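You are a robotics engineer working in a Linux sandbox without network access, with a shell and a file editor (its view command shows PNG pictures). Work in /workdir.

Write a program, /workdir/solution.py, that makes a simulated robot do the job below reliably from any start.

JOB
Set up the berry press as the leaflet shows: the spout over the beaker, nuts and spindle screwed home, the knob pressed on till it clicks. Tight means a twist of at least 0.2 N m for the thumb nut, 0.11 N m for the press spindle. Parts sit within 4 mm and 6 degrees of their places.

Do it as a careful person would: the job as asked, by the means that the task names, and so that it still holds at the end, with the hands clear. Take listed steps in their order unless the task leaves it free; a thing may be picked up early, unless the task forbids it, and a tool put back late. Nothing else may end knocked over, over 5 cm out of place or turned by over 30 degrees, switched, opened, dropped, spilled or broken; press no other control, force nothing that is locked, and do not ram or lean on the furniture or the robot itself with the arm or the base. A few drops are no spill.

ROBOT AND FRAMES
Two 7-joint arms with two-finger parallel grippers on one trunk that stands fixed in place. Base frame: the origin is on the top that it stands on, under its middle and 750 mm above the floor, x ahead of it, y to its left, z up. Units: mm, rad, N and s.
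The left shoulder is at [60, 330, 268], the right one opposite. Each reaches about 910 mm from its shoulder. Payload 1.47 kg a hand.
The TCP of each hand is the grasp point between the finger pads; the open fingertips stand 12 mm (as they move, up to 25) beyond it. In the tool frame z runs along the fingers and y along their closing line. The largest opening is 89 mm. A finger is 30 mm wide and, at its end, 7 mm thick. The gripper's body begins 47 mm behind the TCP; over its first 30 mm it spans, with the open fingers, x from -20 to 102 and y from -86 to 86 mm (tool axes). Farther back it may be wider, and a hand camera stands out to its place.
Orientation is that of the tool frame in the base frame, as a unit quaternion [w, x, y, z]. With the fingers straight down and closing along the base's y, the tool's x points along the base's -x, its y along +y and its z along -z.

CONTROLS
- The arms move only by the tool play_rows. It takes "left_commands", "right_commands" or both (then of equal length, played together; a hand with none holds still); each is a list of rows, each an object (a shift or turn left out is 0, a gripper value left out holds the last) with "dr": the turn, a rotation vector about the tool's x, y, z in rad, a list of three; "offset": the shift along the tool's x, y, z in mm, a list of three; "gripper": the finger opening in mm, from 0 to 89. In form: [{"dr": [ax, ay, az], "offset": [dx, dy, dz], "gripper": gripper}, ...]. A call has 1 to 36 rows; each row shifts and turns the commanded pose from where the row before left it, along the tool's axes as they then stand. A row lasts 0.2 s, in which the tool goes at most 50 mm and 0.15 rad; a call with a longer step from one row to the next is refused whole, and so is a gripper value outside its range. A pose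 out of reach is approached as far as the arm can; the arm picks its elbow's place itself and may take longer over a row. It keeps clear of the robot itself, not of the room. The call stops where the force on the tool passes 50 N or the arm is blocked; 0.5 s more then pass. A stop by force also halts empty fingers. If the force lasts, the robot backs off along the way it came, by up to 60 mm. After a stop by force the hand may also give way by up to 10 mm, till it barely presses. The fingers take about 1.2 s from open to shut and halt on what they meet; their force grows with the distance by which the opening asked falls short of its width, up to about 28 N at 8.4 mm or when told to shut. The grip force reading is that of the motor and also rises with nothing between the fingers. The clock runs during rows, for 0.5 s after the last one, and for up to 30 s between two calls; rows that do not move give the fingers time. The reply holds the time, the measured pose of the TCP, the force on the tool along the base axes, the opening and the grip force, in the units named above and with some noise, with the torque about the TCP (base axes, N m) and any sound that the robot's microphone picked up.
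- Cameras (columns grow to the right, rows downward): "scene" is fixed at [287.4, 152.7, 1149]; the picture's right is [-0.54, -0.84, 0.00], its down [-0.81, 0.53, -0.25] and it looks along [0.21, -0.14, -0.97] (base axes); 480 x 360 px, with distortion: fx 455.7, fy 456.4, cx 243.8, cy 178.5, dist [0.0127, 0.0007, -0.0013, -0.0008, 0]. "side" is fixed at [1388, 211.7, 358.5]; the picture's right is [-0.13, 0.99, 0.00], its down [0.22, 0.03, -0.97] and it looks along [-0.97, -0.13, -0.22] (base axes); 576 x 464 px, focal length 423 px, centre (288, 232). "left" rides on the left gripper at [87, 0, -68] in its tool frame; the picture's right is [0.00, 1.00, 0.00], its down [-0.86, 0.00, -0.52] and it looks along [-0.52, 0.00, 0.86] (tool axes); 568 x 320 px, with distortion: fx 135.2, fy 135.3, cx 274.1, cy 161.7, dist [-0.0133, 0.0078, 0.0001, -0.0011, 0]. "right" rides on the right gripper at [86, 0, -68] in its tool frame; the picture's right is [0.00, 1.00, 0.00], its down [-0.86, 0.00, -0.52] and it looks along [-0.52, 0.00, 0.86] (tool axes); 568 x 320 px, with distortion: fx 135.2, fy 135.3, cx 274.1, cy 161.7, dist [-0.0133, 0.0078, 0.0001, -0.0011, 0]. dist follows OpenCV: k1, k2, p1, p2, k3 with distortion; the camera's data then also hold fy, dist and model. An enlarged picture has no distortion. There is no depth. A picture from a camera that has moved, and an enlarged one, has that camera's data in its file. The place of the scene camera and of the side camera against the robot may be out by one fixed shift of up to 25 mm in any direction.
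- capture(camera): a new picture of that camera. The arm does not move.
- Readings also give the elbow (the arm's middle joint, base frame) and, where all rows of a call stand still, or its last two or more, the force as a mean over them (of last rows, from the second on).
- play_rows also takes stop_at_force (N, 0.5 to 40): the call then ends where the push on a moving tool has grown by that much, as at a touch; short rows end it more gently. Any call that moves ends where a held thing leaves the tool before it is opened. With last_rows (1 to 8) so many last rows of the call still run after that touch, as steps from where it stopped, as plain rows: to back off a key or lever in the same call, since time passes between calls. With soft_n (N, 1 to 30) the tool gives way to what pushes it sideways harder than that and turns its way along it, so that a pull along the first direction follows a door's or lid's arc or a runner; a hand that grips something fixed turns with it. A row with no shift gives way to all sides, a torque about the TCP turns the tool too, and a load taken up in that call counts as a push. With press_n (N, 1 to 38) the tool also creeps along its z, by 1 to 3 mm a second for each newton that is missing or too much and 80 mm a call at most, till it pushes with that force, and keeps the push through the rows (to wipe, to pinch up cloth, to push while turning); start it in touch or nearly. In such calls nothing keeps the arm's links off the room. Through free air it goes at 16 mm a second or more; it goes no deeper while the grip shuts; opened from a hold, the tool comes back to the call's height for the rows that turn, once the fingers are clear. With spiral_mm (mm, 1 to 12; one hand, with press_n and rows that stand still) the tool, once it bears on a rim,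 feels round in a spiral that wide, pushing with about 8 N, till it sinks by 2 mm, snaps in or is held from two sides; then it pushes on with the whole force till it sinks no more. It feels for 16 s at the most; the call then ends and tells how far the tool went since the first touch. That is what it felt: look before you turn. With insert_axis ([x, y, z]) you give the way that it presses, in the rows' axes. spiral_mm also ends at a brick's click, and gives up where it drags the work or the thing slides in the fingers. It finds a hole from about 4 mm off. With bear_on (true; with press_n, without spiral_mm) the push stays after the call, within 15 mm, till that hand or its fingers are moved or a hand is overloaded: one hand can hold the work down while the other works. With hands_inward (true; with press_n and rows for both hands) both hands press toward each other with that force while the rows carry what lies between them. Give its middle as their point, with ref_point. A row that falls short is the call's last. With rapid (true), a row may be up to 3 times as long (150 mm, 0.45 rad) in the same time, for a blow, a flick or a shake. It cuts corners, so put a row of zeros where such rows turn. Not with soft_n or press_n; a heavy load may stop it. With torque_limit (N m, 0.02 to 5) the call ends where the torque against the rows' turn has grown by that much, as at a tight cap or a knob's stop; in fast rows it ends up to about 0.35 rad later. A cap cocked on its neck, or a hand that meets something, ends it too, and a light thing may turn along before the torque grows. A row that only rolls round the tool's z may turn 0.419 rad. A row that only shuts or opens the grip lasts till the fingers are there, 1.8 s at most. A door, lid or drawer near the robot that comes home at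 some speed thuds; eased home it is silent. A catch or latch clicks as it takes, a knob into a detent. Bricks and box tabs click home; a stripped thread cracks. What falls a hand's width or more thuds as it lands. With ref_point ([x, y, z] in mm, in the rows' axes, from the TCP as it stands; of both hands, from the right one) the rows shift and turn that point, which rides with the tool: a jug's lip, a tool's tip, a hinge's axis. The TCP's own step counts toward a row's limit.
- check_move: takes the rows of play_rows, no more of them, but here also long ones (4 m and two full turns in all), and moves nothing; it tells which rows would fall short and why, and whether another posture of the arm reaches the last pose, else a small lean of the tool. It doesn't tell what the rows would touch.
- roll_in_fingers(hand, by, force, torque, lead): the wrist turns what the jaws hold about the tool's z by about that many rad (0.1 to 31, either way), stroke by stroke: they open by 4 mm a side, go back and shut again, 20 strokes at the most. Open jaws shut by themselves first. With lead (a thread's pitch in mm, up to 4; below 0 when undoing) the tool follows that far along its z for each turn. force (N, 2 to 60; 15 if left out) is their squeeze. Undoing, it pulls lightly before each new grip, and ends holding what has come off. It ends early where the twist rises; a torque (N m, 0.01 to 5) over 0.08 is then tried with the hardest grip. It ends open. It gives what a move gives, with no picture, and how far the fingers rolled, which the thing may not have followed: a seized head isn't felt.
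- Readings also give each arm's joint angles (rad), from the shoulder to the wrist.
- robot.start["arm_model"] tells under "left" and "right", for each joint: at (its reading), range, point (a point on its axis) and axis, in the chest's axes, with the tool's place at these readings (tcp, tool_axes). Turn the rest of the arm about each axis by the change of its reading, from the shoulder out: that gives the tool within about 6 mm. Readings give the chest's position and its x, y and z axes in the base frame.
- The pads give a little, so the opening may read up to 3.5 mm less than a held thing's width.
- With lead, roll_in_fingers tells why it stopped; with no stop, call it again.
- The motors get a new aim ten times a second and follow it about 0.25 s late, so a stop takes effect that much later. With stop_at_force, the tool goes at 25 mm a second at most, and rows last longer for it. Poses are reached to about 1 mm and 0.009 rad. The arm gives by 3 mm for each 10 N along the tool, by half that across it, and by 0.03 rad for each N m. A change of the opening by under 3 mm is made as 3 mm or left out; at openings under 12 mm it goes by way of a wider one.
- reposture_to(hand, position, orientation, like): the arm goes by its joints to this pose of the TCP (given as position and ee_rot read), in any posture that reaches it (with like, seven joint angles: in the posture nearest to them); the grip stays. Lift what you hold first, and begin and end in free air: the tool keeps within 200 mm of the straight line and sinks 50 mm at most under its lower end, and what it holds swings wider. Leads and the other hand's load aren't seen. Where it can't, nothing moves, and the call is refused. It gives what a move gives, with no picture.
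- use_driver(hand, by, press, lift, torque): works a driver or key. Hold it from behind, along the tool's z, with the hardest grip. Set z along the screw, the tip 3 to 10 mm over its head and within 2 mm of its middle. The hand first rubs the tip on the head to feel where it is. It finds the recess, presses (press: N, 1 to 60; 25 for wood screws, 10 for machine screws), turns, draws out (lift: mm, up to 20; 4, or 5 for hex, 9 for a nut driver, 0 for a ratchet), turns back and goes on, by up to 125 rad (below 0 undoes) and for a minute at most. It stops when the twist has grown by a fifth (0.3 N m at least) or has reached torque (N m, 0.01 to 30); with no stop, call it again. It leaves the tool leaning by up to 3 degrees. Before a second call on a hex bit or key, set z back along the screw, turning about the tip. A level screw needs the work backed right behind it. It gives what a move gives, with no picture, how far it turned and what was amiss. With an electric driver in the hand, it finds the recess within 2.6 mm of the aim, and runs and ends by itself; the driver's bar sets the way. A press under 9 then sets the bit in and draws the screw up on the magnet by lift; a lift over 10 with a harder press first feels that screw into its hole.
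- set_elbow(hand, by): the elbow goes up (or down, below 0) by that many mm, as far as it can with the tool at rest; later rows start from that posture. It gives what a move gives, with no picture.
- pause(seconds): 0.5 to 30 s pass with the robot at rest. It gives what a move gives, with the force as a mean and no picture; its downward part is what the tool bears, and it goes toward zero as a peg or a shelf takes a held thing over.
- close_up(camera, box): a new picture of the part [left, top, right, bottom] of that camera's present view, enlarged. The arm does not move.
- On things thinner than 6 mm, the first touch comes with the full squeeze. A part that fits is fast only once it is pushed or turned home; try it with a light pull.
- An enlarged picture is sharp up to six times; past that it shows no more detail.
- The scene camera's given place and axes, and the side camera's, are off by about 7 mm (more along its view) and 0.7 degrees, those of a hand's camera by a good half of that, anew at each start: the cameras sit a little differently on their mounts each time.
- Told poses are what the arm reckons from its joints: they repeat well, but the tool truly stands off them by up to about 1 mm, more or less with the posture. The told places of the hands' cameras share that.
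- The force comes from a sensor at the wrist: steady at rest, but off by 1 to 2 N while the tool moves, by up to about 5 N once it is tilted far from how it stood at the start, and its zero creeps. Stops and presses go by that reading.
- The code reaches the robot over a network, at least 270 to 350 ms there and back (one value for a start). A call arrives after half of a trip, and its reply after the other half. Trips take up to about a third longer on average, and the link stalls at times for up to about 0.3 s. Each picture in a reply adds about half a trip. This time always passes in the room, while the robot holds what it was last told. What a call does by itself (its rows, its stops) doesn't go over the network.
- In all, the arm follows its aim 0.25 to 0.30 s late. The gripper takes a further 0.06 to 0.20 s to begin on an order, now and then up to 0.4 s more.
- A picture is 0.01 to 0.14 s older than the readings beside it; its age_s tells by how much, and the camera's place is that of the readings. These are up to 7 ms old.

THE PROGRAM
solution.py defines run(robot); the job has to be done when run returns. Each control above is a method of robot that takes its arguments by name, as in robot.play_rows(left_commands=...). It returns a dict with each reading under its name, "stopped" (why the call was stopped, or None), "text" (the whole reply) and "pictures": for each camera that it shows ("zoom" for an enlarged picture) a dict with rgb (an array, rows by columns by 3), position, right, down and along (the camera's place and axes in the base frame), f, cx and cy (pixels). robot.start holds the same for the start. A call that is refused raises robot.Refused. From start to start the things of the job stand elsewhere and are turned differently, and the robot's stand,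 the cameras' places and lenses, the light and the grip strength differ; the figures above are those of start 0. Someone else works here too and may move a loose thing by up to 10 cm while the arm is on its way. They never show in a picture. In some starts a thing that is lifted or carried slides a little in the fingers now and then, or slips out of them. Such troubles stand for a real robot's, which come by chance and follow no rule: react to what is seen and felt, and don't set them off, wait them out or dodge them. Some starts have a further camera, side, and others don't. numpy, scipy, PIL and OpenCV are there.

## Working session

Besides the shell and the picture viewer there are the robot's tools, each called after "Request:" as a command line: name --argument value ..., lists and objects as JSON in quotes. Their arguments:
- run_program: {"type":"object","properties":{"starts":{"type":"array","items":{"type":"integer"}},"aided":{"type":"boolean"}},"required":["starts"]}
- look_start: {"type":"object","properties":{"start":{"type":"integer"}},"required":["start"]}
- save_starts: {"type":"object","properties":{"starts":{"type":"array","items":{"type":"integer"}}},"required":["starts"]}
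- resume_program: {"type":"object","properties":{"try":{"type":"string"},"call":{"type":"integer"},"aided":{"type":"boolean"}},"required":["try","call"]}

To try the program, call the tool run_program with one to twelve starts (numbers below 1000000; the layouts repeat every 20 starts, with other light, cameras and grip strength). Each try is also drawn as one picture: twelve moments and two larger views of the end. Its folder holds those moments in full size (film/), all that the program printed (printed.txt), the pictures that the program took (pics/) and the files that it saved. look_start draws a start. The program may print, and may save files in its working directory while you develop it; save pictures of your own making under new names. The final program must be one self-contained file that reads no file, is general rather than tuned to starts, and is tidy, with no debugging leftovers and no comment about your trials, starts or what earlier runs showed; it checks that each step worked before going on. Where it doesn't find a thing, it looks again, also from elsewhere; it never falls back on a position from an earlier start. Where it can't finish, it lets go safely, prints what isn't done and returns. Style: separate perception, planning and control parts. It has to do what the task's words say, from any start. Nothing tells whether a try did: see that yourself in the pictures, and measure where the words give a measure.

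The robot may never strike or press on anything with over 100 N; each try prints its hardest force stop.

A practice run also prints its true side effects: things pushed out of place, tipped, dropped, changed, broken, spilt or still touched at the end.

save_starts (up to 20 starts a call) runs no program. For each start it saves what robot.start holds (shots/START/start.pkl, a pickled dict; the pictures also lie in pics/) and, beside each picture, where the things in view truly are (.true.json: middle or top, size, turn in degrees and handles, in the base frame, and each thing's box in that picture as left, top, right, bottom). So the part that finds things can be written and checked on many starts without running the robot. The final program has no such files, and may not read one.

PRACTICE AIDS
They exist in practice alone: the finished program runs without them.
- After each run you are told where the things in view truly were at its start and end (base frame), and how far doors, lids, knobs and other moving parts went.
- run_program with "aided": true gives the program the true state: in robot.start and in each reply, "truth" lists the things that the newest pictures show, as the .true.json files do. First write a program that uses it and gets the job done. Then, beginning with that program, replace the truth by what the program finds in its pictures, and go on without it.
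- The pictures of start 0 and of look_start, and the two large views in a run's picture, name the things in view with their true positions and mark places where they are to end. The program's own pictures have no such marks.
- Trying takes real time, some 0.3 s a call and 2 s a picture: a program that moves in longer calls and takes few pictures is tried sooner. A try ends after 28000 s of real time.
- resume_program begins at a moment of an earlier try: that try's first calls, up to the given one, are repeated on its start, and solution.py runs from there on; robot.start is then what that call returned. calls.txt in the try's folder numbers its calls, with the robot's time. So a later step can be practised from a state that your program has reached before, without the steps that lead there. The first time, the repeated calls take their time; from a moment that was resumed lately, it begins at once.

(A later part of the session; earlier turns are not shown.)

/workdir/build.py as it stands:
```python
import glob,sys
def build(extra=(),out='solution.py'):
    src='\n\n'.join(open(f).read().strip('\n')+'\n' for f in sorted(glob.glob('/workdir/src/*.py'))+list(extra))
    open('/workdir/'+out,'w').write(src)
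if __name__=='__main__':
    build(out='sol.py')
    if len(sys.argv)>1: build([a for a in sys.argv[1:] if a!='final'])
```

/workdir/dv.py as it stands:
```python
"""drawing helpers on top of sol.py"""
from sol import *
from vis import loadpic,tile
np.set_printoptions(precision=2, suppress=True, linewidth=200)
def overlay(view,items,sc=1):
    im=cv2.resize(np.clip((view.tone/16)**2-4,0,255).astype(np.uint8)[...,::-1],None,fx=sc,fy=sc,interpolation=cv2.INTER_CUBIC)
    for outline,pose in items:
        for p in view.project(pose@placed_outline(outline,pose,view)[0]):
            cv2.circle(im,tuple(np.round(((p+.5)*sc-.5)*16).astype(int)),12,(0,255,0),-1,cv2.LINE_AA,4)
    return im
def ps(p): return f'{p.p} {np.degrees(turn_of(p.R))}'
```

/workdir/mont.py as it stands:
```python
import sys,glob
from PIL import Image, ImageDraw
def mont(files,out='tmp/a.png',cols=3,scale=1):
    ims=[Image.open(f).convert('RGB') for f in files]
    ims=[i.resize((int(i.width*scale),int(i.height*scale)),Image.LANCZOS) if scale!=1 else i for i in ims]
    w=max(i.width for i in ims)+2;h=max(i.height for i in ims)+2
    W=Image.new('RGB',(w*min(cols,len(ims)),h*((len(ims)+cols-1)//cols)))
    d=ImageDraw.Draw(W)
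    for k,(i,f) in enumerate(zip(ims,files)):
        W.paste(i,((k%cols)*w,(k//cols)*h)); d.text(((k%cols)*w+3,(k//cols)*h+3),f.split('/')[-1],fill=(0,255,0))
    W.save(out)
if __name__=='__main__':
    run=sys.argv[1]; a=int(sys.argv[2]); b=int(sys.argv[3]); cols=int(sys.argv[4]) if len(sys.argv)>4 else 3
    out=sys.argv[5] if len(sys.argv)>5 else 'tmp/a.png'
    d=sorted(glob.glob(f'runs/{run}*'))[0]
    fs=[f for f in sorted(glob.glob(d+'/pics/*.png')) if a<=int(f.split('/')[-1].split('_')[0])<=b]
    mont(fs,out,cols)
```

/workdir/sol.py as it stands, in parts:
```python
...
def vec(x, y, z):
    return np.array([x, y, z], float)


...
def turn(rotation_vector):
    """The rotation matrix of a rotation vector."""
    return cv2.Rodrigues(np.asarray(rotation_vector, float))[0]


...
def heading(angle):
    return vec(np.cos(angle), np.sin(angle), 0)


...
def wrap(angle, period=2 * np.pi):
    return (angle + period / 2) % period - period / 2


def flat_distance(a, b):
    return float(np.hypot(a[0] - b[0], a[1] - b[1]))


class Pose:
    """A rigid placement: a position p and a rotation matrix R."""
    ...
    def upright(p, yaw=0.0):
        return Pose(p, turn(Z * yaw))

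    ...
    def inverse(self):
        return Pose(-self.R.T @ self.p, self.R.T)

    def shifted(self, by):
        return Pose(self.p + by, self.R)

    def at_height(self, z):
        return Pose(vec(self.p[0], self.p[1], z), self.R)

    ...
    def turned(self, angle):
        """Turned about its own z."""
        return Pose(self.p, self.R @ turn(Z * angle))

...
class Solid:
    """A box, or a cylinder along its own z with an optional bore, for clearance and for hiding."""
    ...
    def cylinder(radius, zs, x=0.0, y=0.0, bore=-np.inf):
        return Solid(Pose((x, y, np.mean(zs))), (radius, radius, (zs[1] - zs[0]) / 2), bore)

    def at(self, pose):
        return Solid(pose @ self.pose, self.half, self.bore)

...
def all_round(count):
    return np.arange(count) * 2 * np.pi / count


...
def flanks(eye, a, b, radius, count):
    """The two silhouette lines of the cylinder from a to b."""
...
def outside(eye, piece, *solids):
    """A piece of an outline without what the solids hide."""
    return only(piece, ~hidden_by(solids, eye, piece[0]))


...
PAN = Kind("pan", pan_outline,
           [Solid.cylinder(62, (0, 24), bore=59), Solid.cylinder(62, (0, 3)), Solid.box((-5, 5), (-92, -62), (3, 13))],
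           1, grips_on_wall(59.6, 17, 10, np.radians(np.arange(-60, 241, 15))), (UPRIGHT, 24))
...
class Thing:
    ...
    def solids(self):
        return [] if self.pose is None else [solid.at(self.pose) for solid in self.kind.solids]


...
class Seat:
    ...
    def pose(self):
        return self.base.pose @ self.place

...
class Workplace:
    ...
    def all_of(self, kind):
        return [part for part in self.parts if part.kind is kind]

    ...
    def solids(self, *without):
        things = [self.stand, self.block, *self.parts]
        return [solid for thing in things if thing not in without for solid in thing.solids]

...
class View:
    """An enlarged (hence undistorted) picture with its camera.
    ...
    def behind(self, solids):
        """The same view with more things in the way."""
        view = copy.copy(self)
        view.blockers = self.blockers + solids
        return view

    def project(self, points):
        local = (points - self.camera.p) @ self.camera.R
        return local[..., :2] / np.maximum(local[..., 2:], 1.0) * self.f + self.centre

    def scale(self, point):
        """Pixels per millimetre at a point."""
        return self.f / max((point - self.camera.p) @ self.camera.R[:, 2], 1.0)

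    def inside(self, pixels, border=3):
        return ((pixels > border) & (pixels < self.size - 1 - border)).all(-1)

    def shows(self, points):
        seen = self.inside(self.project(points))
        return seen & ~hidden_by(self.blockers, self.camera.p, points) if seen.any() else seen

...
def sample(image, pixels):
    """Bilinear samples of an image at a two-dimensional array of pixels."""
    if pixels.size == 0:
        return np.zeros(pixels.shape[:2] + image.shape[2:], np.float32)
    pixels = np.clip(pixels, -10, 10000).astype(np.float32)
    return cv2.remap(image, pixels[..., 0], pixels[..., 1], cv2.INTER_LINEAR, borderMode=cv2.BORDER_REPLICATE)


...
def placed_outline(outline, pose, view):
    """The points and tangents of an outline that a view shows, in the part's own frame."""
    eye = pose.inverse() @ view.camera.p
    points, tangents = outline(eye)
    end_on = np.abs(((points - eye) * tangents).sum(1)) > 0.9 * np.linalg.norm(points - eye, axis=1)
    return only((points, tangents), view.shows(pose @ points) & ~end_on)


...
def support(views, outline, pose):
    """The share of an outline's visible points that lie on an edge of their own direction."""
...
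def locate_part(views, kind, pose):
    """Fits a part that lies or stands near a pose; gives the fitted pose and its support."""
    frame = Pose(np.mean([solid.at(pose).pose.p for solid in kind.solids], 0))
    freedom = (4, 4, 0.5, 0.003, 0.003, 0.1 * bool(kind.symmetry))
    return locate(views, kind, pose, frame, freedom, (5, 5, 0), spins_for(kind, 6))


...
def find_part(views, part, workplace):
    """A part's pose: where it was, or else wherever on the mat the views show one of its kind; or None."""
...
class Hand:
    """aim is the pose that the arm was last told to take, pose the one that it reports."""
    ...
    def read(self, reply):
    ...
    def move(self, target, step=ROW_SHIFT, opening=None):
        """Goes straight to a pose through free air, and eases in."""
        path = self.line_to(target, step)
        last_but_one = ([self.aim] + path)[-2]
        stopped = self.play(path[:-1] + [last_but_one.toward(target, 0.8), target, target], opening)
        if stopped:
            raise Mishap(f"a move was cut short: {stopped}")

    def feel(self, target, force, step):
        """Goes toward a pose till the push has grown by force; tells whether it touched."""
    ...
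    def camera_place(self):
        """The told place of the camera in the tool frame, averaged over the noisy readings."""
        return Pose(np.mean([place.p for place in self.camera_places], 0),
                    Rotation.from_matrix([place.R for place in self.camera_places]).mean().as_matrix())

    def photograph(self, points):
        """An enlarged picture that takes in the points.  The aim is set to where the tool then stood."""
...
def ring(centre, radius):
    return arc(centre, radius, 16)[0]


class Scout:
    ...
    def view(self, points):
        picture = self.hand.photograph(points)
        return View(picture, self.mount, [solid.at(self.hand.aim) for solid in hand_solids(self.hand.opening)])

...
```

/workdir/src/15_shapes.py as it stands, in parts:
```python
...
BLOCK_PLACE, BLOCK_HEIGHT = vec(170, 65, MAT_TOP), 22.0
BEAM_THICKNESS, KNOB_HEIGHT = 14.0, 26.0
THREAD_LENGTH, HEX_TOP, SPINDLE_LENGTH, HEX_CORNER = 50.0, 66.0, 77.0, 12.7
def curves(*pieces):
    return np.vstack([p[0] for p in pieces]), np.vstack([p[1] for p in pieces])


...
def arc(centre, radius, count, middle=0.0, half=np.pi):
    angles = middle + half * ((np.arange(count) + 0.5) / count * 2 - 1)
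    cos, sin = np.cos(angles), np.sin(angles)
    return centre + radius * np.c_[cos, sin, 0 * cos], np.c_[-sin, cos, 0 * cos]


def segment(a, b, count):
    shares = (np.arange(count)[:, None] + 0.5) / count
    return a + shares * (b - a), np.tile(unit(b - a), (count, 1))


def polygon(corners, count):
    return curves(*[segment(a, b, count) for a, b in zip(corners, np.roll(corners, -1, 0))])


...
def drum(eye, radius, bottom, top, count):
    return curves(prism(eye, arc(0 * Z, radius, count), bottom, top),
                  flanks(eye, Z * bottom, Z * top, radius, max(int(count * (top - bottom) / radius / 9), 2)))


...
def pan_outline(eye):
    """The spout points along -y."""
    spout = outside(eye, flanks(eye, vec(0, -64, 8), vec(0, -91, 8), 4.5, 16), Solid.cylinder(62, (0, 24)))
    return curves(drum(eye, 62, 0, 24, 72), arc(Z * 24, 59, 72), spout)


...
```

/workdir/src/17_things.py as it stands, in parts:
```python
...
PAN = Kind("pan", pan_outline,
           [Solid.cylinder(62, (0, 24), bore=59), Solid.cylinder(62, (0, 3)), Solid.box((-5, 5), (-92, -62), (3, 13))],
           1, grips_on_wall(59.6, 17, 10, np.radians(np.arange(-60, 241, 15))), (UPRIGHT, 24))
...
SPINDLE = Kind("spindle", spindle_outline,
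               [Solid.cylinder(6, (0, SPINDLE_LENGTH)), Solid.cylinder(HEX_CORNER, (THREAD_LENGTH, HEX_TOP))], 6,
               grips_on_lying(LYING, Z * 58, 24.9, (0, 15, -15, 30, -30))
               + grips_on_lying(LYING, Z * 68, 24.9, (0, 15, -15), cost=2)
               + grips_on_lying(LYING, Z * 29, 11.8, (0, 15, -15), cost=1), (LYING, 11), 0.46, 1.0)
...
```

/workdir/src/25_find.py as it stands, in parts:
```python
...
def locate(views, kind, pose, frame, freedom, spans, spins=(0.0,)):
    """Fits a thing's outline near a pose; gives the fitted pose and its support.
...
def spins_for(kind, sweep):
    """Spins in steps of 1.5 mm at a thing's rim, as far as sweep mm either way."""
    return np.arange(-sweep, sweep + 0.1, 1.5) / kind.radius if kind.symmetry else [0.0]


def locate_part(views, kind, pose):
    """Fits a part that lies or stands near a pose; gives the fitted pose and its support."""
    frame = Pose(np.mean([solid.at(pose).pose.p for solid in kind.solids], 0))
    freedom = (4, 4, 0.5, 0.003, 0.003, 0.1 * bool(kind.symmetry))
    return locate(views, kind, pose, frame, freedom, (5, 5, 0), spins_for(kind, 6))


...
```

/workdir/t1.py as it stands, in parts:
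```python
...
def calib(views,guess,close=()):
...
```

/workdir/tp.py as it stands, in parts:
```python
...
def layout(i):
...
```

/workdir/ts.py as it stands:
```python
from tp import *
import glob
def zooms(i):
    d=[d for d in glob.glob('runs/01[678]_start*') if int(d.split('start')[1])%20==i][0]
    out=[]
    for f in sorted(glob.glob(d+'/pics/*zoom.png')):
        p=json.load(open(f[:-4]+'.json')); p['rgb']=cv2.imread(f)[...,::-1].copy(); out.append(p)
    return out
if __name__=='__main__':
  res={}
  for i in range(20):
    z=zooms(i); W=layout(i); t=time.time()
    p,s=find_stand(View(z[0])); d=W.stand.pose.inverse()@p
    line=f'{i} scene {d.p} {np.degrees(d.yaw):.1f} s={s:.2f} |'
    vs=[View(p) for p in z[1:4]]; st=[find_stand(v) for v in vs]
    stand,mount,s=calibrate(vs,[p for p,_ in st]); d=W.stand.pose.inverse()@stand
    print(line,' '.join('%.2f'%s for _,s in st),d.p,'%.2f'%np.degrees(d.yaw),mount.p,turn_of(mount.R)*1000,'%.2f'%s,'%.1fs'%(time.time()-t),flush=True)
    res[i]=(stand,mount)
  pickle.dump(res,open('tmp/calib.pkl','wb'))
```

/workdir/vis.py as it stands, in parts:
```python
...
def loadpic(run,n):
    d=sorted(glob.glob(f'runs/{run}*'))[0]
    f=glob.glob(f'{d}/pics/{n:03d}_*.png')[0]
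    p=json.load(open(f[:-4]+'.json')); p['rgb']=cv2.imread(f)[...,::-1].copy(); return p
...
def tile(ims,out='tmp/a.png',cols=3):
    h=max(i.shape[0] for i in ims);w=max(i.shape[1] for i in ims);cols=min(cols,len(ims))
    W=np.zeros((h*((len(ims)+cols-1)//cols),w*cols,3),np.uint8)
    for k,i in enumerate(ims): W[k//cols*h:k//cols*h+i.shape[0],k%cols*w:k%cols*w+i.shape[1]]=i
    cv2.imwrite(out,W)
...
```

View /workdir/runs/019_start0/film.png

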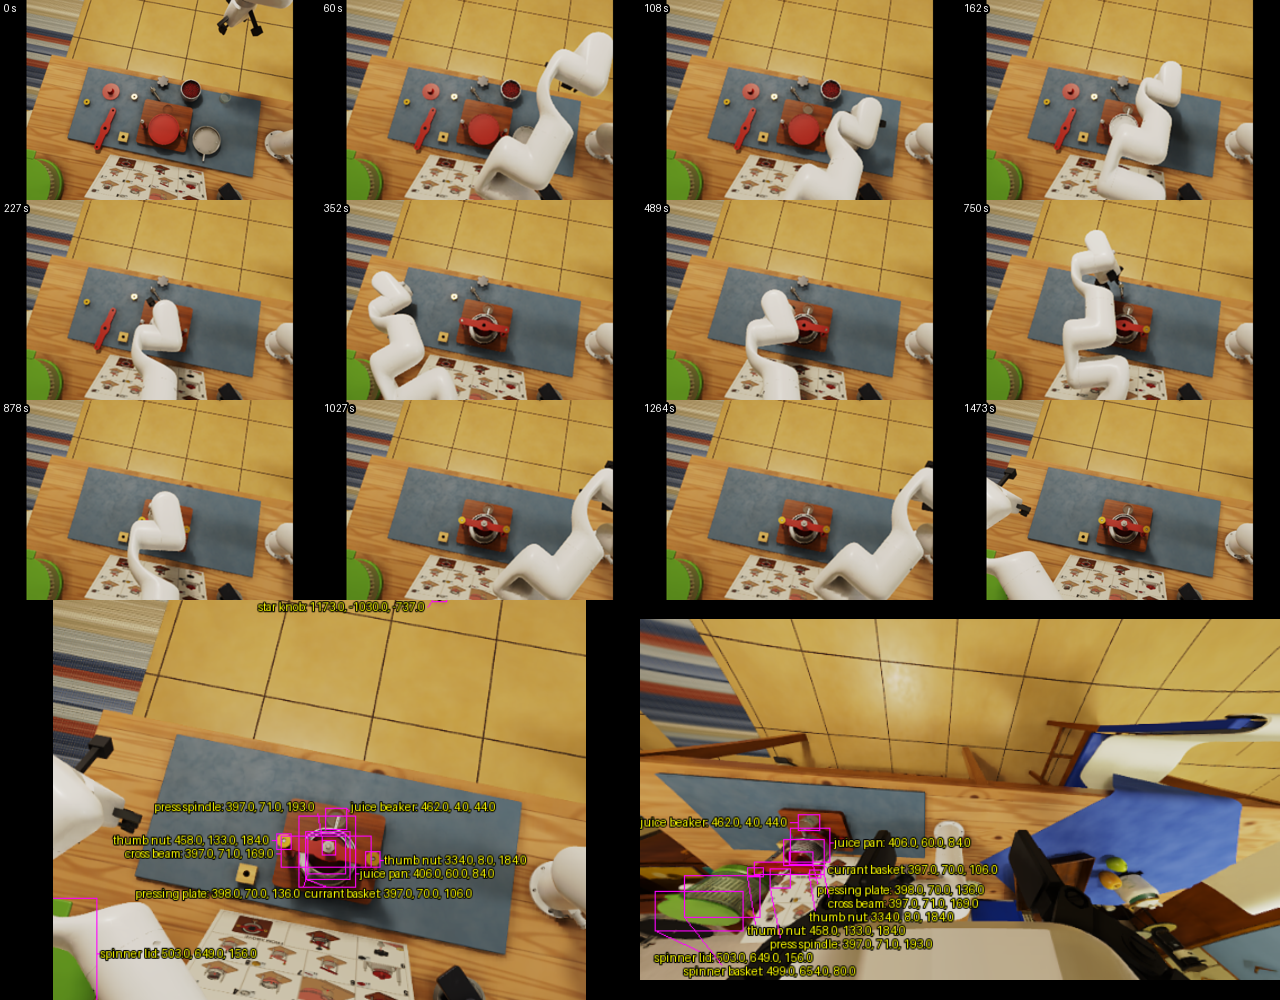

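```bash
cd /workdir && awk '$2>708 && $2<775' runs/019_start0/calls.txt | tr '\n' ';'; ls runs/019_start0/pics/*.png | sed 's/.*\///' | tr '\n' ' '
```

```text
333 708.7 s play_rows;334 709.0 s close_up;335 710.7 s play_rows;336 712.1 s play_rows;337 716.0 s reposture_to;338 718.4 s play_rows;339 721.2 s play_rows;340 721.5 s close_up;341 723.2 s play_rows;342 726.9 s play_rows;343 728.5 s play_rows;344 730.7 s play_rows;345 733.3 s play_rows;346 734.4 s play_rows;347 735.9 s reposture_to;348 738.3 s play_rows;349 742.0 s play_rows;350 745.7 s play_rows;351 747.3 s play_rows;352 749.5 s play_rows;353 751.9 s play_rows;354 754.0 s reposture_to;355 754.3 s close_up;356 762.5 s reposture_to;357 764.9 s play_rows;358 767.9 s play_rows;359 768.2 s close_up;360 770.0 s play_rows;361 773.6 s play_rows;000_left.png 000_right.png 000_scene.png 000_side.png 004_zoom.png 007_zoom.png 010_zoom.png 012_zoom.png 015_zoom.png 016_zoom.png 018_zoom.png 019_zoom.png 022_zoom.png 023_zoom.png 029_zoom.png 042_zoom.png 049_zoom.png 057_zoom.png 069_zoom.png 076_zoom.png 083_zoom.png 094_zoom.png 101_zoom.png 108_zoom.png 119_zoom.png 126_zoom.png 133_zoom.png 150_zoom.png 155_zoom.png 165_zoom.png 172_zoom.png 178_zoom.png 195_zoom.png 199_zoom.png 209_zoom.png 216_zoom.png 222_zoom.png 229_zoom.png 295_zoom.png 302_zoom.png 312_zoom.png 318_zoom.png 324_zoom.png 330_zoom.png 380_zoom.png 387_zoom.png 403_zoom.png 407_zoom.png 416_zoom.png 427_zoom.png 436_zoom.png 447_zoom.png 456_zoom.png 496_zoom.png 501_zoom.png 506_zoom.png 508_zoom.png 509_zoom.png 511_zoom.png 512_zoom.png 514_zoom.png 515_zoom.png 517_zoom.png 518_zoom.png 520_zoom.png 521_zoom.png 523_zoom.png 524_zoom.png 526_zoom.png 527_zoom.png 529_zoom.png 530_zoom.png 532_zoom.png 533_zoom.png 536_zoom.png 537_zoom.png 539_zoom.png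 540_zoom.png 542_zoom.png 543_zoom.png 546_zoom.png 547_zoom.png 549_zoom.png 550_zoom.png 552_zoom.png 553_zoom.png 555_zoom.png 556_zoom.png 558_zoom.png 559_zoom.png 561_zoom.png 562_zoom.png 564_zoom.png 565_zoom.png 567_zoom.png 568_zoom.png 570_zoom.png 571_zoom.png 573_zoom.png 574_zoom.png 576_zoom.png 577_zoom.png 579_zoom.png 580_zoom.png 583_zoom.png 584_zoom.png 586_zoom.png 587_zoom.png 589_zoom.png 590_zoom.png 592_zoom.png 593_zoom.png 596_zoom.png 597_zoom.png 599_zoom.png 600_zoom.png 602_zoom.png 603_zoom.png 605_zoom.png 606_zoom.png 608_zoom.png 609_zoom.png 611_zoom.png 612_zoom.png 614_zoom.png 615_zoom.png 617_zoom.png 618_zoom.png 620_zoom.png 621_zoom.png 623_zoom.png 624_zoom.png 626_zoom.png 627_zoom.png 630_zoom.png 631_zoom.png 633_zoom.png 634_zoom.png 636_zoom.png 637_zoom.png 639_zoom.png 640_zoom.png 642_zoom.png 643_zoom.png 646_zoom.png 647_zoom.png 649_zoom.png 650_zoom.png 652_zoom.png 653_zoom.png 655_zoom.png 656_zoom.png 658_zoom.png 659_zoom.png 661_zoom.png 662_zoom.png 664_zoom.png 665_zoom.png 667_zoom.png 668_zoom.png 670_zoom.png 671_zoom.png 673_zoom.png 674_zoom.png 676_zoom.png 677_zoom.png 680_zoom.png 681_zoom.png 683_zoom.png 684_zoom.png 686_zoom.png 687_zoom.png 689_zoom.png 690_zoom.png 692_zoom.png 693_zoom.png 696_zoom.png 697_zoom.png 699_zoom.png 700_zoom.png 702_zoom.png 703_zoom.png 705_zoom.png 706_zoom.png 708_zoom.png 709_zoom.png 711_zoom.png 712_zoom.png 714_zoom.png 715_zoom.png 717_zoom.png 718_zoom.png 720_zoom.png 721_zoom.png 723_zoom.png 724_zoom.png 726_zoom.png 727_zoom.png 729_zoom.png 730_zoom.png 733_zoom.png 734_zoom.png 736_zoom.png 737_zoom.png 739_zoom.png 740_zoom.png 742_zoom.png 743_zoom.png 746_zoom.png 747_zoom.png 749_zoom.png 750_zoom.png 752_zoom.png 753_zoom.png 755_zoom.png 756_zoom.png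 758_zoom.png 759_zoom.png 761_zoom.png 762_zoom.png 764_zoom.png 765_zoom.png 767_zoom.png 768_zoom.png 770_zoom.png 771_zoom.png 773_zoom.png 774_zoom.png 776_zoom.png 777_zoom.png 779_zoom.png 780_zoom.png 782_zoom.png 783_zoom.png 785_zoom.png 786_zoom.png 788_zoom.png 789_zoom.png 792_zoom.png 793_zoom.png 796_zoom.png 797_zoom.png 799_zoom.png 800_zoom.png 802_zoom.png 803_zoom.png 805_zoom.png 806_zoom.png 808_zoom.png 809_zoom.png 811_zoom.png 812_zoom.png 814_zoom.png 815_zoom.png 817_zoom.png 818_zoom.png 820_zoom.png 821_zoom.png 823_zoom.png 824_zoom.png 826_zoom.png 827_zoom.png 829_zoom.png 830_zoom.png 832_zoom.png 833_zoom.png 835_zoom.png 836_zoom.png 838_zoom.png 839_zoom.png 841_zoom.png 842_zoom.png 845_zoom.png 846_zoom.png 848_zoom.png 849_zoom.png 852_zoom.png 853_zoom.png 855_zoom.png 856_zoom.png 858_zoom.png 859_zoom.png 861_zoom.png 862_zoom.png 864_zoom.png 865_zoom.png 867_zoom.png 868_zoom.png 870_zoom.png 871_zoom.png 873_zoom.png 874_zoom.png 876_zoom.png 877_zoom.png 879_zoom.png 880_zoom.png 882_zoom.png 883_zoom.png 885_zoom.png 886_zoom.png 888_zoom.png 889_zoom.png 891_zoom.png 892_zoom.png 895_zoom.png 896_zoom.png 898_zoom.png 899_zoom.png 901_zoom.png 902_zoom.png 904_zoom.png 905_zoom.png 
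```

```bash
cd /workdir && python3 - <<'E'
from mont import mont
d='runs/019_start0/pics/'
mont([d+f'{n:03d}_zoom.png' for n in (15,387,403,407)],'tmp/a.png',2)
E
grep -c . runs/019_start0/calls.txt
```

```text
840
```

View /workdir/tmp/a.png

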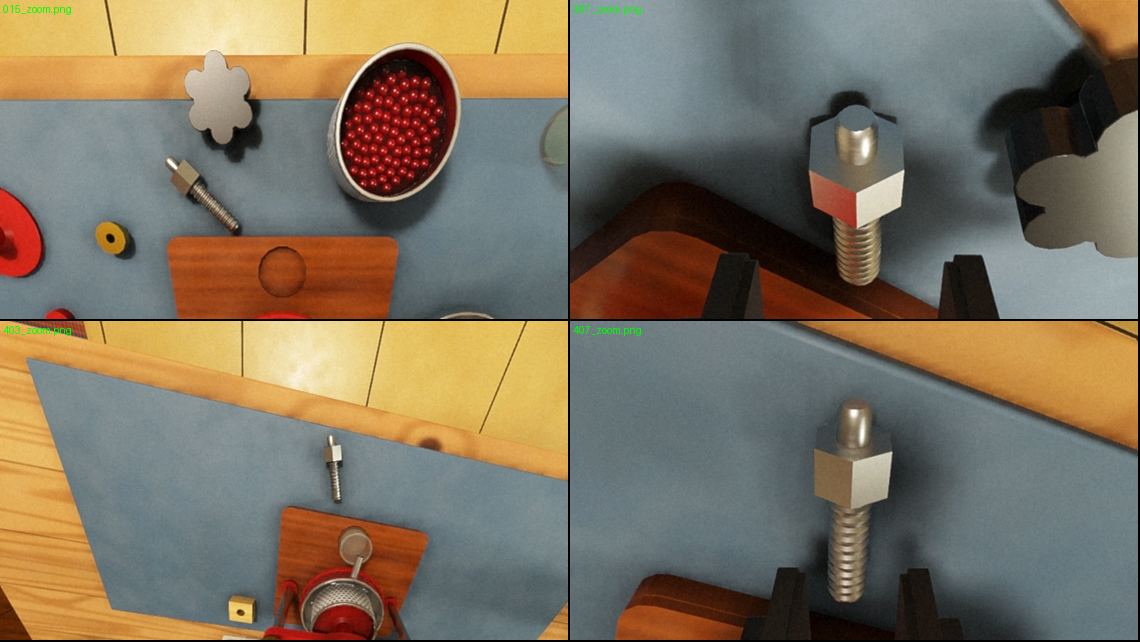

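```bash
cd /workdir && cat > tv.py <<'E'
from dv import *
import glob,json
M=Pose([1,-5.7,1.5],turn(np.array([-7.08,-2.04,-2.1])/1000))
S=Pose.upright([396.3,71.3,0],np.pi/4)
ims=[]
def V(n): return View(loadpic('019',n),M)
for n,p in ((18,None),(19,None),(22,None),(23,None),(49,Pose.upright([256.7,-63.5,12],np.radians(-135))),(57,None),(69,S@Pose(Z*72))):
    if p is None and n<40: continue
    v=V(n); items=[]
    if p is not None:
        q,s=locate_part([v],PAN,p); print(n,s,q.p,np.degrees(q.yaw)); items=[(pan_outline,q)]
    ims.append(overlay(v,items,1))
for n in (22,23): ims.append(overlay(V(n),[(pan_outline,Pose.upright([256.7,-63.5,12],np.radians(-135)))],1))
ims.append(overlay(V(165),[(studs_outline,S)],1))
tile(ims,cols=2)
E
python3 tv.py
```

```text
49 0.0 [256.7 -63.5  12. ] -135.0
69 0.3175337286336345 [397.    70.04  72.46] 45.79319523889403
```

View /workdir/tmp/a.png

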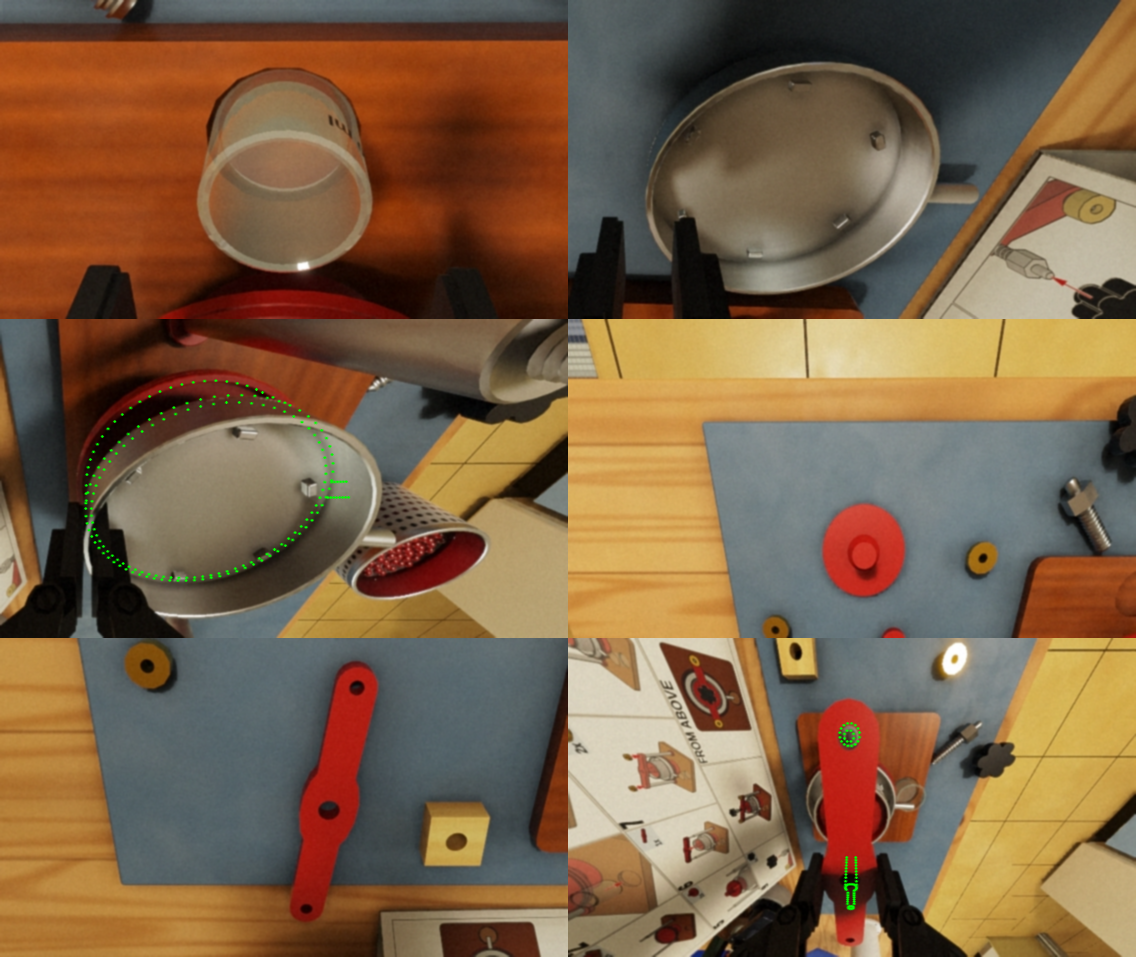

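```bash
cd /workdir && cat > tv.py <<'E'
from dv import *
M=Pose([1,-5.7,1.5],turn(np.array([-7.08,-2.04,-2.1])/1000))
S=Pose.upright([396.3,71.3,0],np.pi/4)
ims=[]
def V(n): return View(loadpic('019',n),M)
def crop(view,items,c,r,sc):
    im=overlay(view,items,sc); u=view.project(c)*sc; r=int(r*sc*view.scale(c))
    im=cv2.copyMakeBorder(im,r,r,r,r,cv2.BORDER_CONSTANT); u=np.clip(u.astype(int),0,None)
    return cv2.resize(im[u[1]:u[1]+2*r,u[0]:u[0]+2*r],(380,380),interpolation=cv2.INTER_AREA)
for n,p in ((19,Pose.upright([256.7,-63.5,12],np.radians(-135))),(57,Pose.upright([256.7,-63.5,12],np.radians(-135))),(76,S@Pose(Z*72).turned(-.05))):
    v=V(n)
    q,s=locate_part([v],PAN,p); print(n,s,q.p,np.degrees(q.yaw))
    ims.append(crop(v,[(pan_outline,q)],q@vec(0,-75,10),35,4))
    ims.append(crop(v,[(pan_outline,Pose.upright(q.p,p.yaw))],q@vec(0,-75,10),35,4))
tile(ims[::2]+ims[1::2],cols=3)
E
python3 tv.py
```

```text
19 0.8041081729038679 [256.12 -63.43  11.33] -136.28388311990577
57 0.6362959854589155 [257.09 -63.11  11.61] -137.46771986108376
76 0.6658614468087535 [395.91  70.34  71.01] 39.554427129801574
```

View /workdir/tmp/a.png

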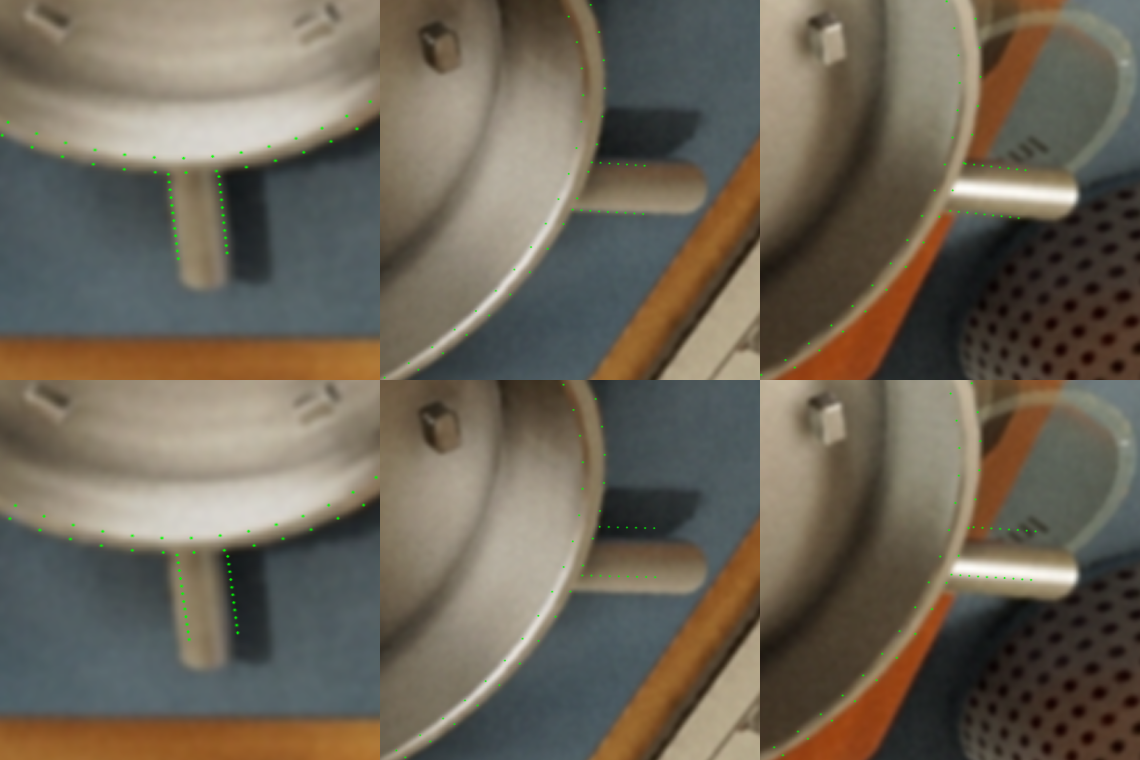

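```bash
cd /workdir && cat > tv.py <<'E'
from ts import *
import sol
C=pickle.load(open('tmp/calib.pkl','rb'))
M=Pose([1,-5.7,1.5],turn(np.array([-7.08,-2.04,-2.1])/1000))
S=Pose.upright([396.3,71.3,0],np.pi/4)
data=[]
def V(n): return View(loadpic('019',n),M)
for n,p in ((57,Pose.upright([256.7,-63.5,12],np.radians(-135))),(76,S@Pose(Z*72).turned(-np.radians(3)))):
    v=V(n); q,s=locate_part([v],PAN,p); data.append(([v],Pose.upright(q.p,p.yaw)))
for i in range(20):
    z=zooms(i); T=layout(i); stand,mount=C[i]; sp=T.all_of(PAN)[0]
    vs=[View(p,mount).behind(T.solids(sp)) for p in z[4:]]
    q,s=locate_part(vs,PAN,sp.pose); data.append((vs,Pose.upright(q.p,sp.pose.yaw)))
res=[]
for z0 in (8,10,12,14,16,18):
  for z1 in (6,8,10,12,14,16,18):
    for r in (4,4.5,5):
        def o(eye): return outside(eye, flanks(eye, vec(0, -64, z0), vec(0, -91, z1), r, 32), Solid.cylinder(62, (0, 24)))
        sc=[support([v for v in vs if len(placed_outline(o,p,v)[0])],o,p) for vs,p in data]
        res.append((np.mean(sc[2:])+np.mean(sc[:2])/2,z0,z1,r,np.round(sc[:2],2)))
for r in sorted(res,key=lambda r:-r[0])[:8]: print(r)
E
python3 tv.py
```

```text
(np.float64(1.2374167698582532), 14, 14, 4, array([0.69, 0.62]))
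(np.float64(1.2312707002903813), 12, 14, 4, array([0.72, 0.6 ]))
(np.float64(1.2146524116456812), 12, 14, 4.5, array([0.79, 0.52]))
(np.float64(1.199933718346741), 10, 14, 4.5, array([0.78, 0.53]))
(np.float64(1.1977593344113702), 14, 12, 4, array([0.68, 0.52]))
(np.float64(1.1973957231884516), 14, 12, 4.5, array([0.81, 0.44]))
(np.float64(1.1965442181124495), 16, 12, 4, array([0.64, 0.57]))
(np.float64(1.1910741054677054), 14, 14, 4.5, array([0.64, 0.59]))
```

```bash
cd /workdir && python3 - <<'E'
def sub(f,a,b):
    s=open(f).read(); assert s.count(a)==1,(f,a,s.count(a)); open(f,'w').write(s.replace(a,b))
sub('src/15_shapes.py','''    spout = outside(eye, flanks(eye, vec(0, -64, 8), vec(0, -91, 8), 4.5, 16), Solid.cylinder(62, (0, 24)))
    return curves(drum(eye, 62, 0, 24, 72), arc(Z * 24, 59, 72), spout)''','''    spout = curves(flanks(eye, vec(0, -63, 13.3), vec(0, -91, 13.3), 4.2, 20),
                   segment(vec(-2.5, -92, 13.3), vec(2.5, -92, 13.3), 4))
    return curves(drum(eye, 62, 0, 24, 72), arc(Z * 24, 59, 72), outside(eye, spout, Solid.cylinder(62, (0, 24))))''')
sub('src/17_things.py','(-92, -62), (3, 13))','(-92, -62), (9, 18))')
E
python3 build.py; cat > tf.py <<'E'
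from ts import *
C=pickle.load(open('tmp/calib.pkl','rb'))
kinds=[globals()[k] for k in sys.argv[1].split(',')]
for i in map(int,sys.argv[2:]):
    z=zooms(i); T=layout(i); stand,mount=C[i]; t=time.time()
    vs=[View(p,mount) for p in z[4:]]; line=f'{i}'
    for kind in kinds:
        part=T.all_of(kind)[0]; e=part.pose; part.pose=None
        p=find_part(vs,part,T); part.pose=e
        if p is None: line+=f'|{kind.name} NONE'; continue
        yaw=0 if kind.symmetry==0 else np.degrees(wrap((p@kind.rest[0].inverse()).yaw-(e@kind.rest[0].inverse()).yaw,2*np.pi/(1 if kind is SPINDLE else kind.symmetry)))
        line+=f'|{kind.name} {flat_distance(e.p,p.p):.1f} {yaw:.1f}'
    print(line,'%.0fs'%(time.time()-t),end='  ',flush=True)
E
(python3 tf.py PAN,SPINDLE 0 1 2 3 4 5 6 7 8 9 > tmp/p1.txt 2>&1 & python3 tf.py PAN,SPINDLE 10 11 12 13 14 15 16 17 18 19 > tmp/p2.txt 2>&1; wait); cat tmp/p1.txt tmp/p2.txt
```

```text
0|pan 1.9 0.3|spindle 1.5 -0.4 8s  1|pan 2.2 0.0|spindle 2.2 1.1 7s  2|pan 1.5 -0.6|spindle 1.5 0.8 7s  3|pan 1.4 -0.9|spindle 3.9 -2.5 7s  4|pan 1.0 6.2|spindle 1.3 -0.4 7s  5|pan 0.8 -0.9|spindle 0.7 -0.2 7s  6|pan 0.6 -1.0|spindle 2.0 1.9 8s  7|pan 0.6 -0.3|spindle 0.8 -0.0 6s  8|pan 1.7 -1.0|spindle 2.5 -2.1 8s  9|pan 0.7 -0.9|spindle 2.1 -0.7 7s  10|pan 1.7 -0.5|spindle 2.4 -2.8 8s  11|pan 1.0 -0.7|spindle 1.5 0.4 7s  12|pan 0.5 -0.2|spindle NONE 7s  13|pan 0.7 -0.6|spindle 1.6 0.6 7s  14|pan 1.0 0.2|spindle 2.9 3.2 6s  15|pan 0.8 -6.0|spindle 0.7 -0.1 9s  16|pan 0.7 -0.8|spindle 1.3 -0.0 7s  17|pan 0.7 -1.0|spindle 0.2 0.6 7s  18|pan 0.2 -0.8|spindle 1.7 -1.2 8s  19|pan 1.2 -0.9|spindle 3.7 -3.3 7s  
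```

```bash
cd /workdir && cat > tv.py <<'E'
from ts import *
C=pickle.load(open('tmp/calib.pkl','rb'))
ims=[]
for i in range(20):
    z=zooms(i); T=layout(i); stand,mount=C[i]; sp=T.all_of(PAN)[0]
    vs=[View(p,mount) for p in z[4:]]
    q,s=locate_part(vs,PAN,sp.pose); f=Pose.upright(q.p,sp.pose.yaw)
    v=max(vs,key=lambda v:v.inside(v.project(f@vec(0,-85,13)),20)*v.scale(f.p))
    xs,ys=np.meshgrid(np.arange(-35,35,.33),np.arange(-35,-105,-.33)); P=f@np.dstack([xs,ys,0*xs+13.3])
    p=z[4+vs.index(v)]['rgb']
    ims.append(sample(p.astype(np.float32),v.project(P))[...,::-1].astype(np.uint8))
tile(ims,cols=5)
E
python3 tv.py
```

```text
(no output)
```

View /workdir/tmp/a.png

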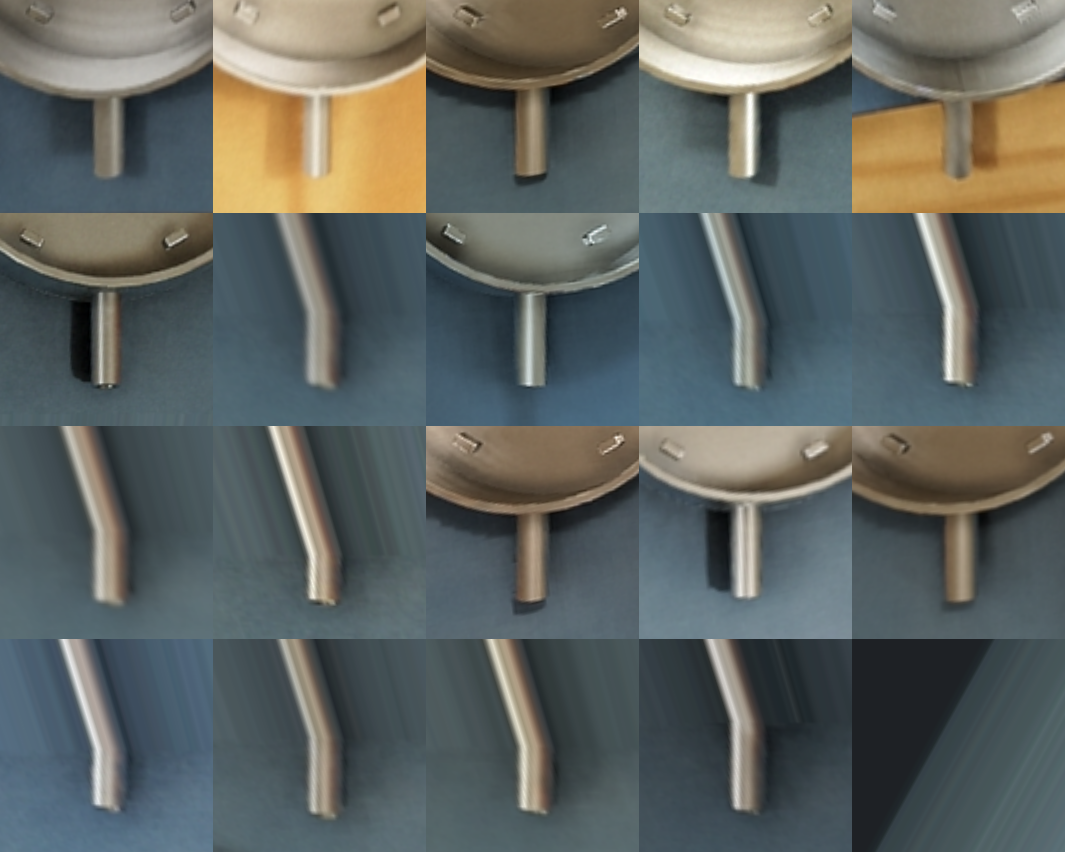

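```bash
cd /workdir && cat > tv.py <<'E'
from ts import *
C=pickle.load(open('tmp/calib.pkl','rb'))
M=Pose([1,-5.7,1.5],turn(np.array([-7.08,-2.04,-2.1])/1000))
S=Pose.upright([396.3,71.3,0],np.pi/4)
data=[]
def V(n): return View(loadpic('019',n),M)
for n,p in ((57,Pose.upright([256.7,-63.5,12],np.radians(-135))),(76,S@Pose(Z*72).turned(-np.radians(3)))):
    v=V(n); q,s=locate_part([v],PAN,p); print(np.degrees(q.yaw),s); data.append(([v],q))
for i in (0,1,2,3,5,7,12,13,14,16):
    z=zooms(i); T=layout(i); stand,mount=C[i]; sp=T.all_of(PAN)[0]
    vs=[View(p,mount).behind(T.solids(sp)) for p in z[4:]]
    q,s=locate_part(vs,PAN,sp.pose); data.append((vs,q))
res=[]
for z0 in (7,8.5,10,11.5):
  for r in (46.5,47.3,48):
    for hl in (2.5,3,3.5):
     for hw in (1.2,1.7):
        lug=polygon(np.array([[r+hw,hl,z0],[r-hw,hl,z0],[r-hw,-hl,z0],[r+hw,-hl,z0]]),3)
        c=curves(*[(lug[0]@turn(Z*a).T,lug[1]@turn(Z*a).T) for a in all_round(6)])
        def o(eye): return outside(eye, c, Solid.cylinder(62, (0, 24),bore=59))
        sc=[support([v for v in vs if len(placed_outline(o,p,v)[0])],o,p) for vs,p in data]
        res.append((np.mean(sc[2:])+np.mean(sc[:2])/2,z0,r,hl,hw,np.round(sc[:2],2)))
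for r in sorted(res,key=lambda r:-r[0])[:6]: print(r)
E
python3 tv.py
```

```text
-134.98699828084776 0.6236765767884462
46.191182609260345 0.6401140171708705
(np.float64(0.37466168186623894), 10, 48, 3.5, 1.7, array([0.21, 0.04]))
(np.float64(0.365356016979915), 10, 48, 3.5, 1.2, array([0.22, 0.  ]))
(np.float64(0.36151048119063406), 8.5, 48, 3.5, 1.2, array([ 0.22, -0.03]))
(np.float64(0.3525365133143339), 8.5, 48, 3.5, 1.7, array([ 0.24, -0.03]))
(np.float64(0.33642190086301105), 10, 48, 3, 1.2, array([ 0.17, -0.01]))
(np.float64(0.3313490743431075), 10, 48, 3, 1.7, array([0.17, 0.03]))
```

```bash
cd /workdir && python3 - <<'E'
def sub(f,a,b):
    s=open(f).read(); assert s.count(a)==1,(f,a,s.count(a)); open(f,'w').write(s.replace(a,b))
sub('src/15_shapes.py','''    spout = curves(flanks(eye, vec(0, -63, 13.3), vec(0, -91, 13.3), 4.2, 20),
                   segment(vec(-2.5, -92, 13.3), vec(2.5, -92, 13.3), 4))
''','''    spout = flanks(eye, vec(0, -63, SPOUT_HEIGHT), vec(0, -91, SPOUT_HEIGHT), SPOUT_RADIUS, 20)
''')
sub('src/15_shapes.py','BEAM_THICKNESS, KNOB_HEIGHT = 14.0, 26.0','SPOUT_HEIGHT, SPOUT_RADIUS = 13.3, 4.2\nBEAM_THICKNESS, KNOB_HEIGHT = 14.0, 26.0')
sub('src/25_find.py','''def locate_part(views, kind, pose):''','''def centre_spout(views, pose):
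    """Turns a pan onto the strip that is least like the ground or a shadow on it; edges alone mislead here."""
    angles, radii = np.radians(np.arange(-20, 20.1, 0.25)), np.arange(70, 91, 1.5)
    points = pose @ (np.array([np.outer(radii, heading(a - np.pi / 2)) for a in angles]) + Z * SPOUT_HEIGHT)
    oddness = np.zeros(len(angles))
    for view in views:
        seen = view.behind([PAN.solids[0].at(pose)]).shows(points.reshape(-1, 3)).reshape(points.shape[:2])
        colours = sample(view.tone, view.project(points))[:, seen.mean(0) > 0.8]
        if colours.size:
            ground = np.median(colours, 0)
            shade = np.minimum((colours * ground).sum(2) / (ground * ground).sum(1), 1)
            odd = ((colours - shade[..., None] * ground) ** 2).sum(2)
            oddness += (odd / (odd + 150)).sum(1)
    strip = np.ones(2 * round(SPOUT_RADIUS / radii.mean() / (angles[1] - angles[0])) + 1)
    return pose.turned(angles[np.convolve(oddness, strip, "same").argmax()]) if oddness.any() else pose


def locate_part(views, kind, pose):''')
sub('src/25_find.py','''    return locate(views, kind, pose, frame, freedom, (5, 5, 0), spins_for(kind, 6))
''','''    pose, score = locate(views, kind, pose, frame, freedom, (5, 5, 0), spins_for(kind, 6))
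    return centre_spout(views, pose) if kind is PAN else pose, score
''')
E
python3 build.py; cat > tv.py <<'E'
from ts import *
M=Pose([1,-5.7,1.5],turn(np.array([-7.08,-2.04,-2.1])/1000))
S=Pose.upright([396.3,71.3,0],np.pi/4)
def V(n): return View(loadpic('019',n),M)
for n,p in ((57,Pose.upright([256.7,-63.5,12],np.radians(-130))),(69,S@Pose(Z*96)),(76,S@Pose(Z*72))):
    v=V(n); q,s=locate_part([v],PAN,p); print(np.degrees(q.yaw),s)
E
python3 tv.py
(python3 tf.py PAN 0 1 2 3 4 5 6 7 8 9 > tmp/p1.txt 2>&1 & python3 tf.py PAN 10 11 12 13 14 15 16 17 18 19 > tmp/p2.txt 2>&1; wait); cat tmp/p1.txt tmp/p2.txt
```

```text
-135.40439061905212 0.5985029299517596
38.98156748690205 0.6341323957816549
41.562055609283654 0.6658675268850207
0|pan 1.9 0.3 2s  1|pan 2.2 -0.9 1s  2|pan 1.5 -0.6 1s  3|pan 1.4 -0.6 2s  4|pan 0.9 -0.1 1s  5|pan 0.7 0.3 1s  6|pan 0.5 0.0 2s  7|pan 0.5 -0.3 1s  8|pan 1.7 0.2 1s  9|pan 0.7 -0.2 2s  10|pan 1.7 0.7 3s  11|pan 1.0 0.3 1s  12|pan 0.5 -0.2 1s  13|pan 0.7 0.4 2s  14|pan 1.0 0.2 1s  15|pan 0.8 -0.1 4s  16|pan 0.7 0.4 2s  17|pan 0.7 -0.0 1s  18|pan 0.2 -0.3 2s  19|pan 1.2 -0.9 1s  
```

```bash
cd /workdir && awk '$2>280 && $2<400 && /close_up/' runs/019_start0/calls.txt | tr '\n' ';'; cat > x_exp.py <<'E'
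import pickle,time
np.set_printoptions(precision=2, suppress=True, linewidth=200)
def resumed(robot,i):
    s0=pickle.load(open(f'/workdir/shots/{i}/start.pkl','rb'))
    if 'left_position' not in robot.start: 
        r=robot.pause(seconds=0.5)
    else: r=robot.start
    robot.start={**s0,**{k:v for k,v in r.items() if k!='pictures'}}
    return Hand(robot,'left')
def run(robot):
    H=resumed(robot,0)
    H.camera_places=[Pose(vec(86.95,0,-68.3),H.camera_place.R)]
    pts=lambda:ring(H.aim.p,30)
    H.photograph(pts()); print(H.aim.p,H.pose.p,H.joints,H.camera_places[-1].p)
    base=Pose(H.aim.p,H.aim.R); zt=base.p[2]-20   # tool height at entry
    def cam(): 
        a=H.aim; H.photograph(pts()); p=H.aim.p; H.aim=a; return p
    for dy in (-1.6,-.8,0,.8,1.6):
        line=''
        for dx in (-1.6,-.8,0,.8,1.6):
            t=base.at_height(zt+3).shifted(vec(dx,dy,0))
            H.move(t,10); c=cam()
            H.feel(t.at_height(zt-8),4,1.5)
            line+=f' | {c[0]-t.p[0]:.1f} {c[1]-t.p[1]:.1f} z{H.pose.p[2]-zt:.1f} F{H.force[0]:.0f},{H.force[1]:.0f}'
            H.move(t,10)
        print(dy,line)
    for d in ((2.5,0),(0,-2.5),(-2,2)):
        t=base.at_height(zt+3).shifted(vec(*d,0)); H.move(t,10); H.feel(t.at_height(zt-8),4,1.5); z=H.pose.p[2]
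        t0=time.time()
        r=robot.play_rows(left_commands=[{}]*3,press_n=5,spiral_mm=4); H.read(r); H.aim=H.pose
        print(d,z-zt,H.pose.p-base.at_height(zt).p,H.force,H.opening,r['time_s'],r['stopped'],r['text'].split('\n')[-1],time.time()-t0)
        H.move(H.aim.at_height(zt+3),5)
E
python3 build.py x_exp.py
```

```text
125 282.1 s close_up;134 303.1 s close_up;140 316.2 s close_up;146 328.8 s close_up;161 359.5 s close_up;165 367.3 s close_up;174 387.6 s close_up;180 397.1 s close_up;
```

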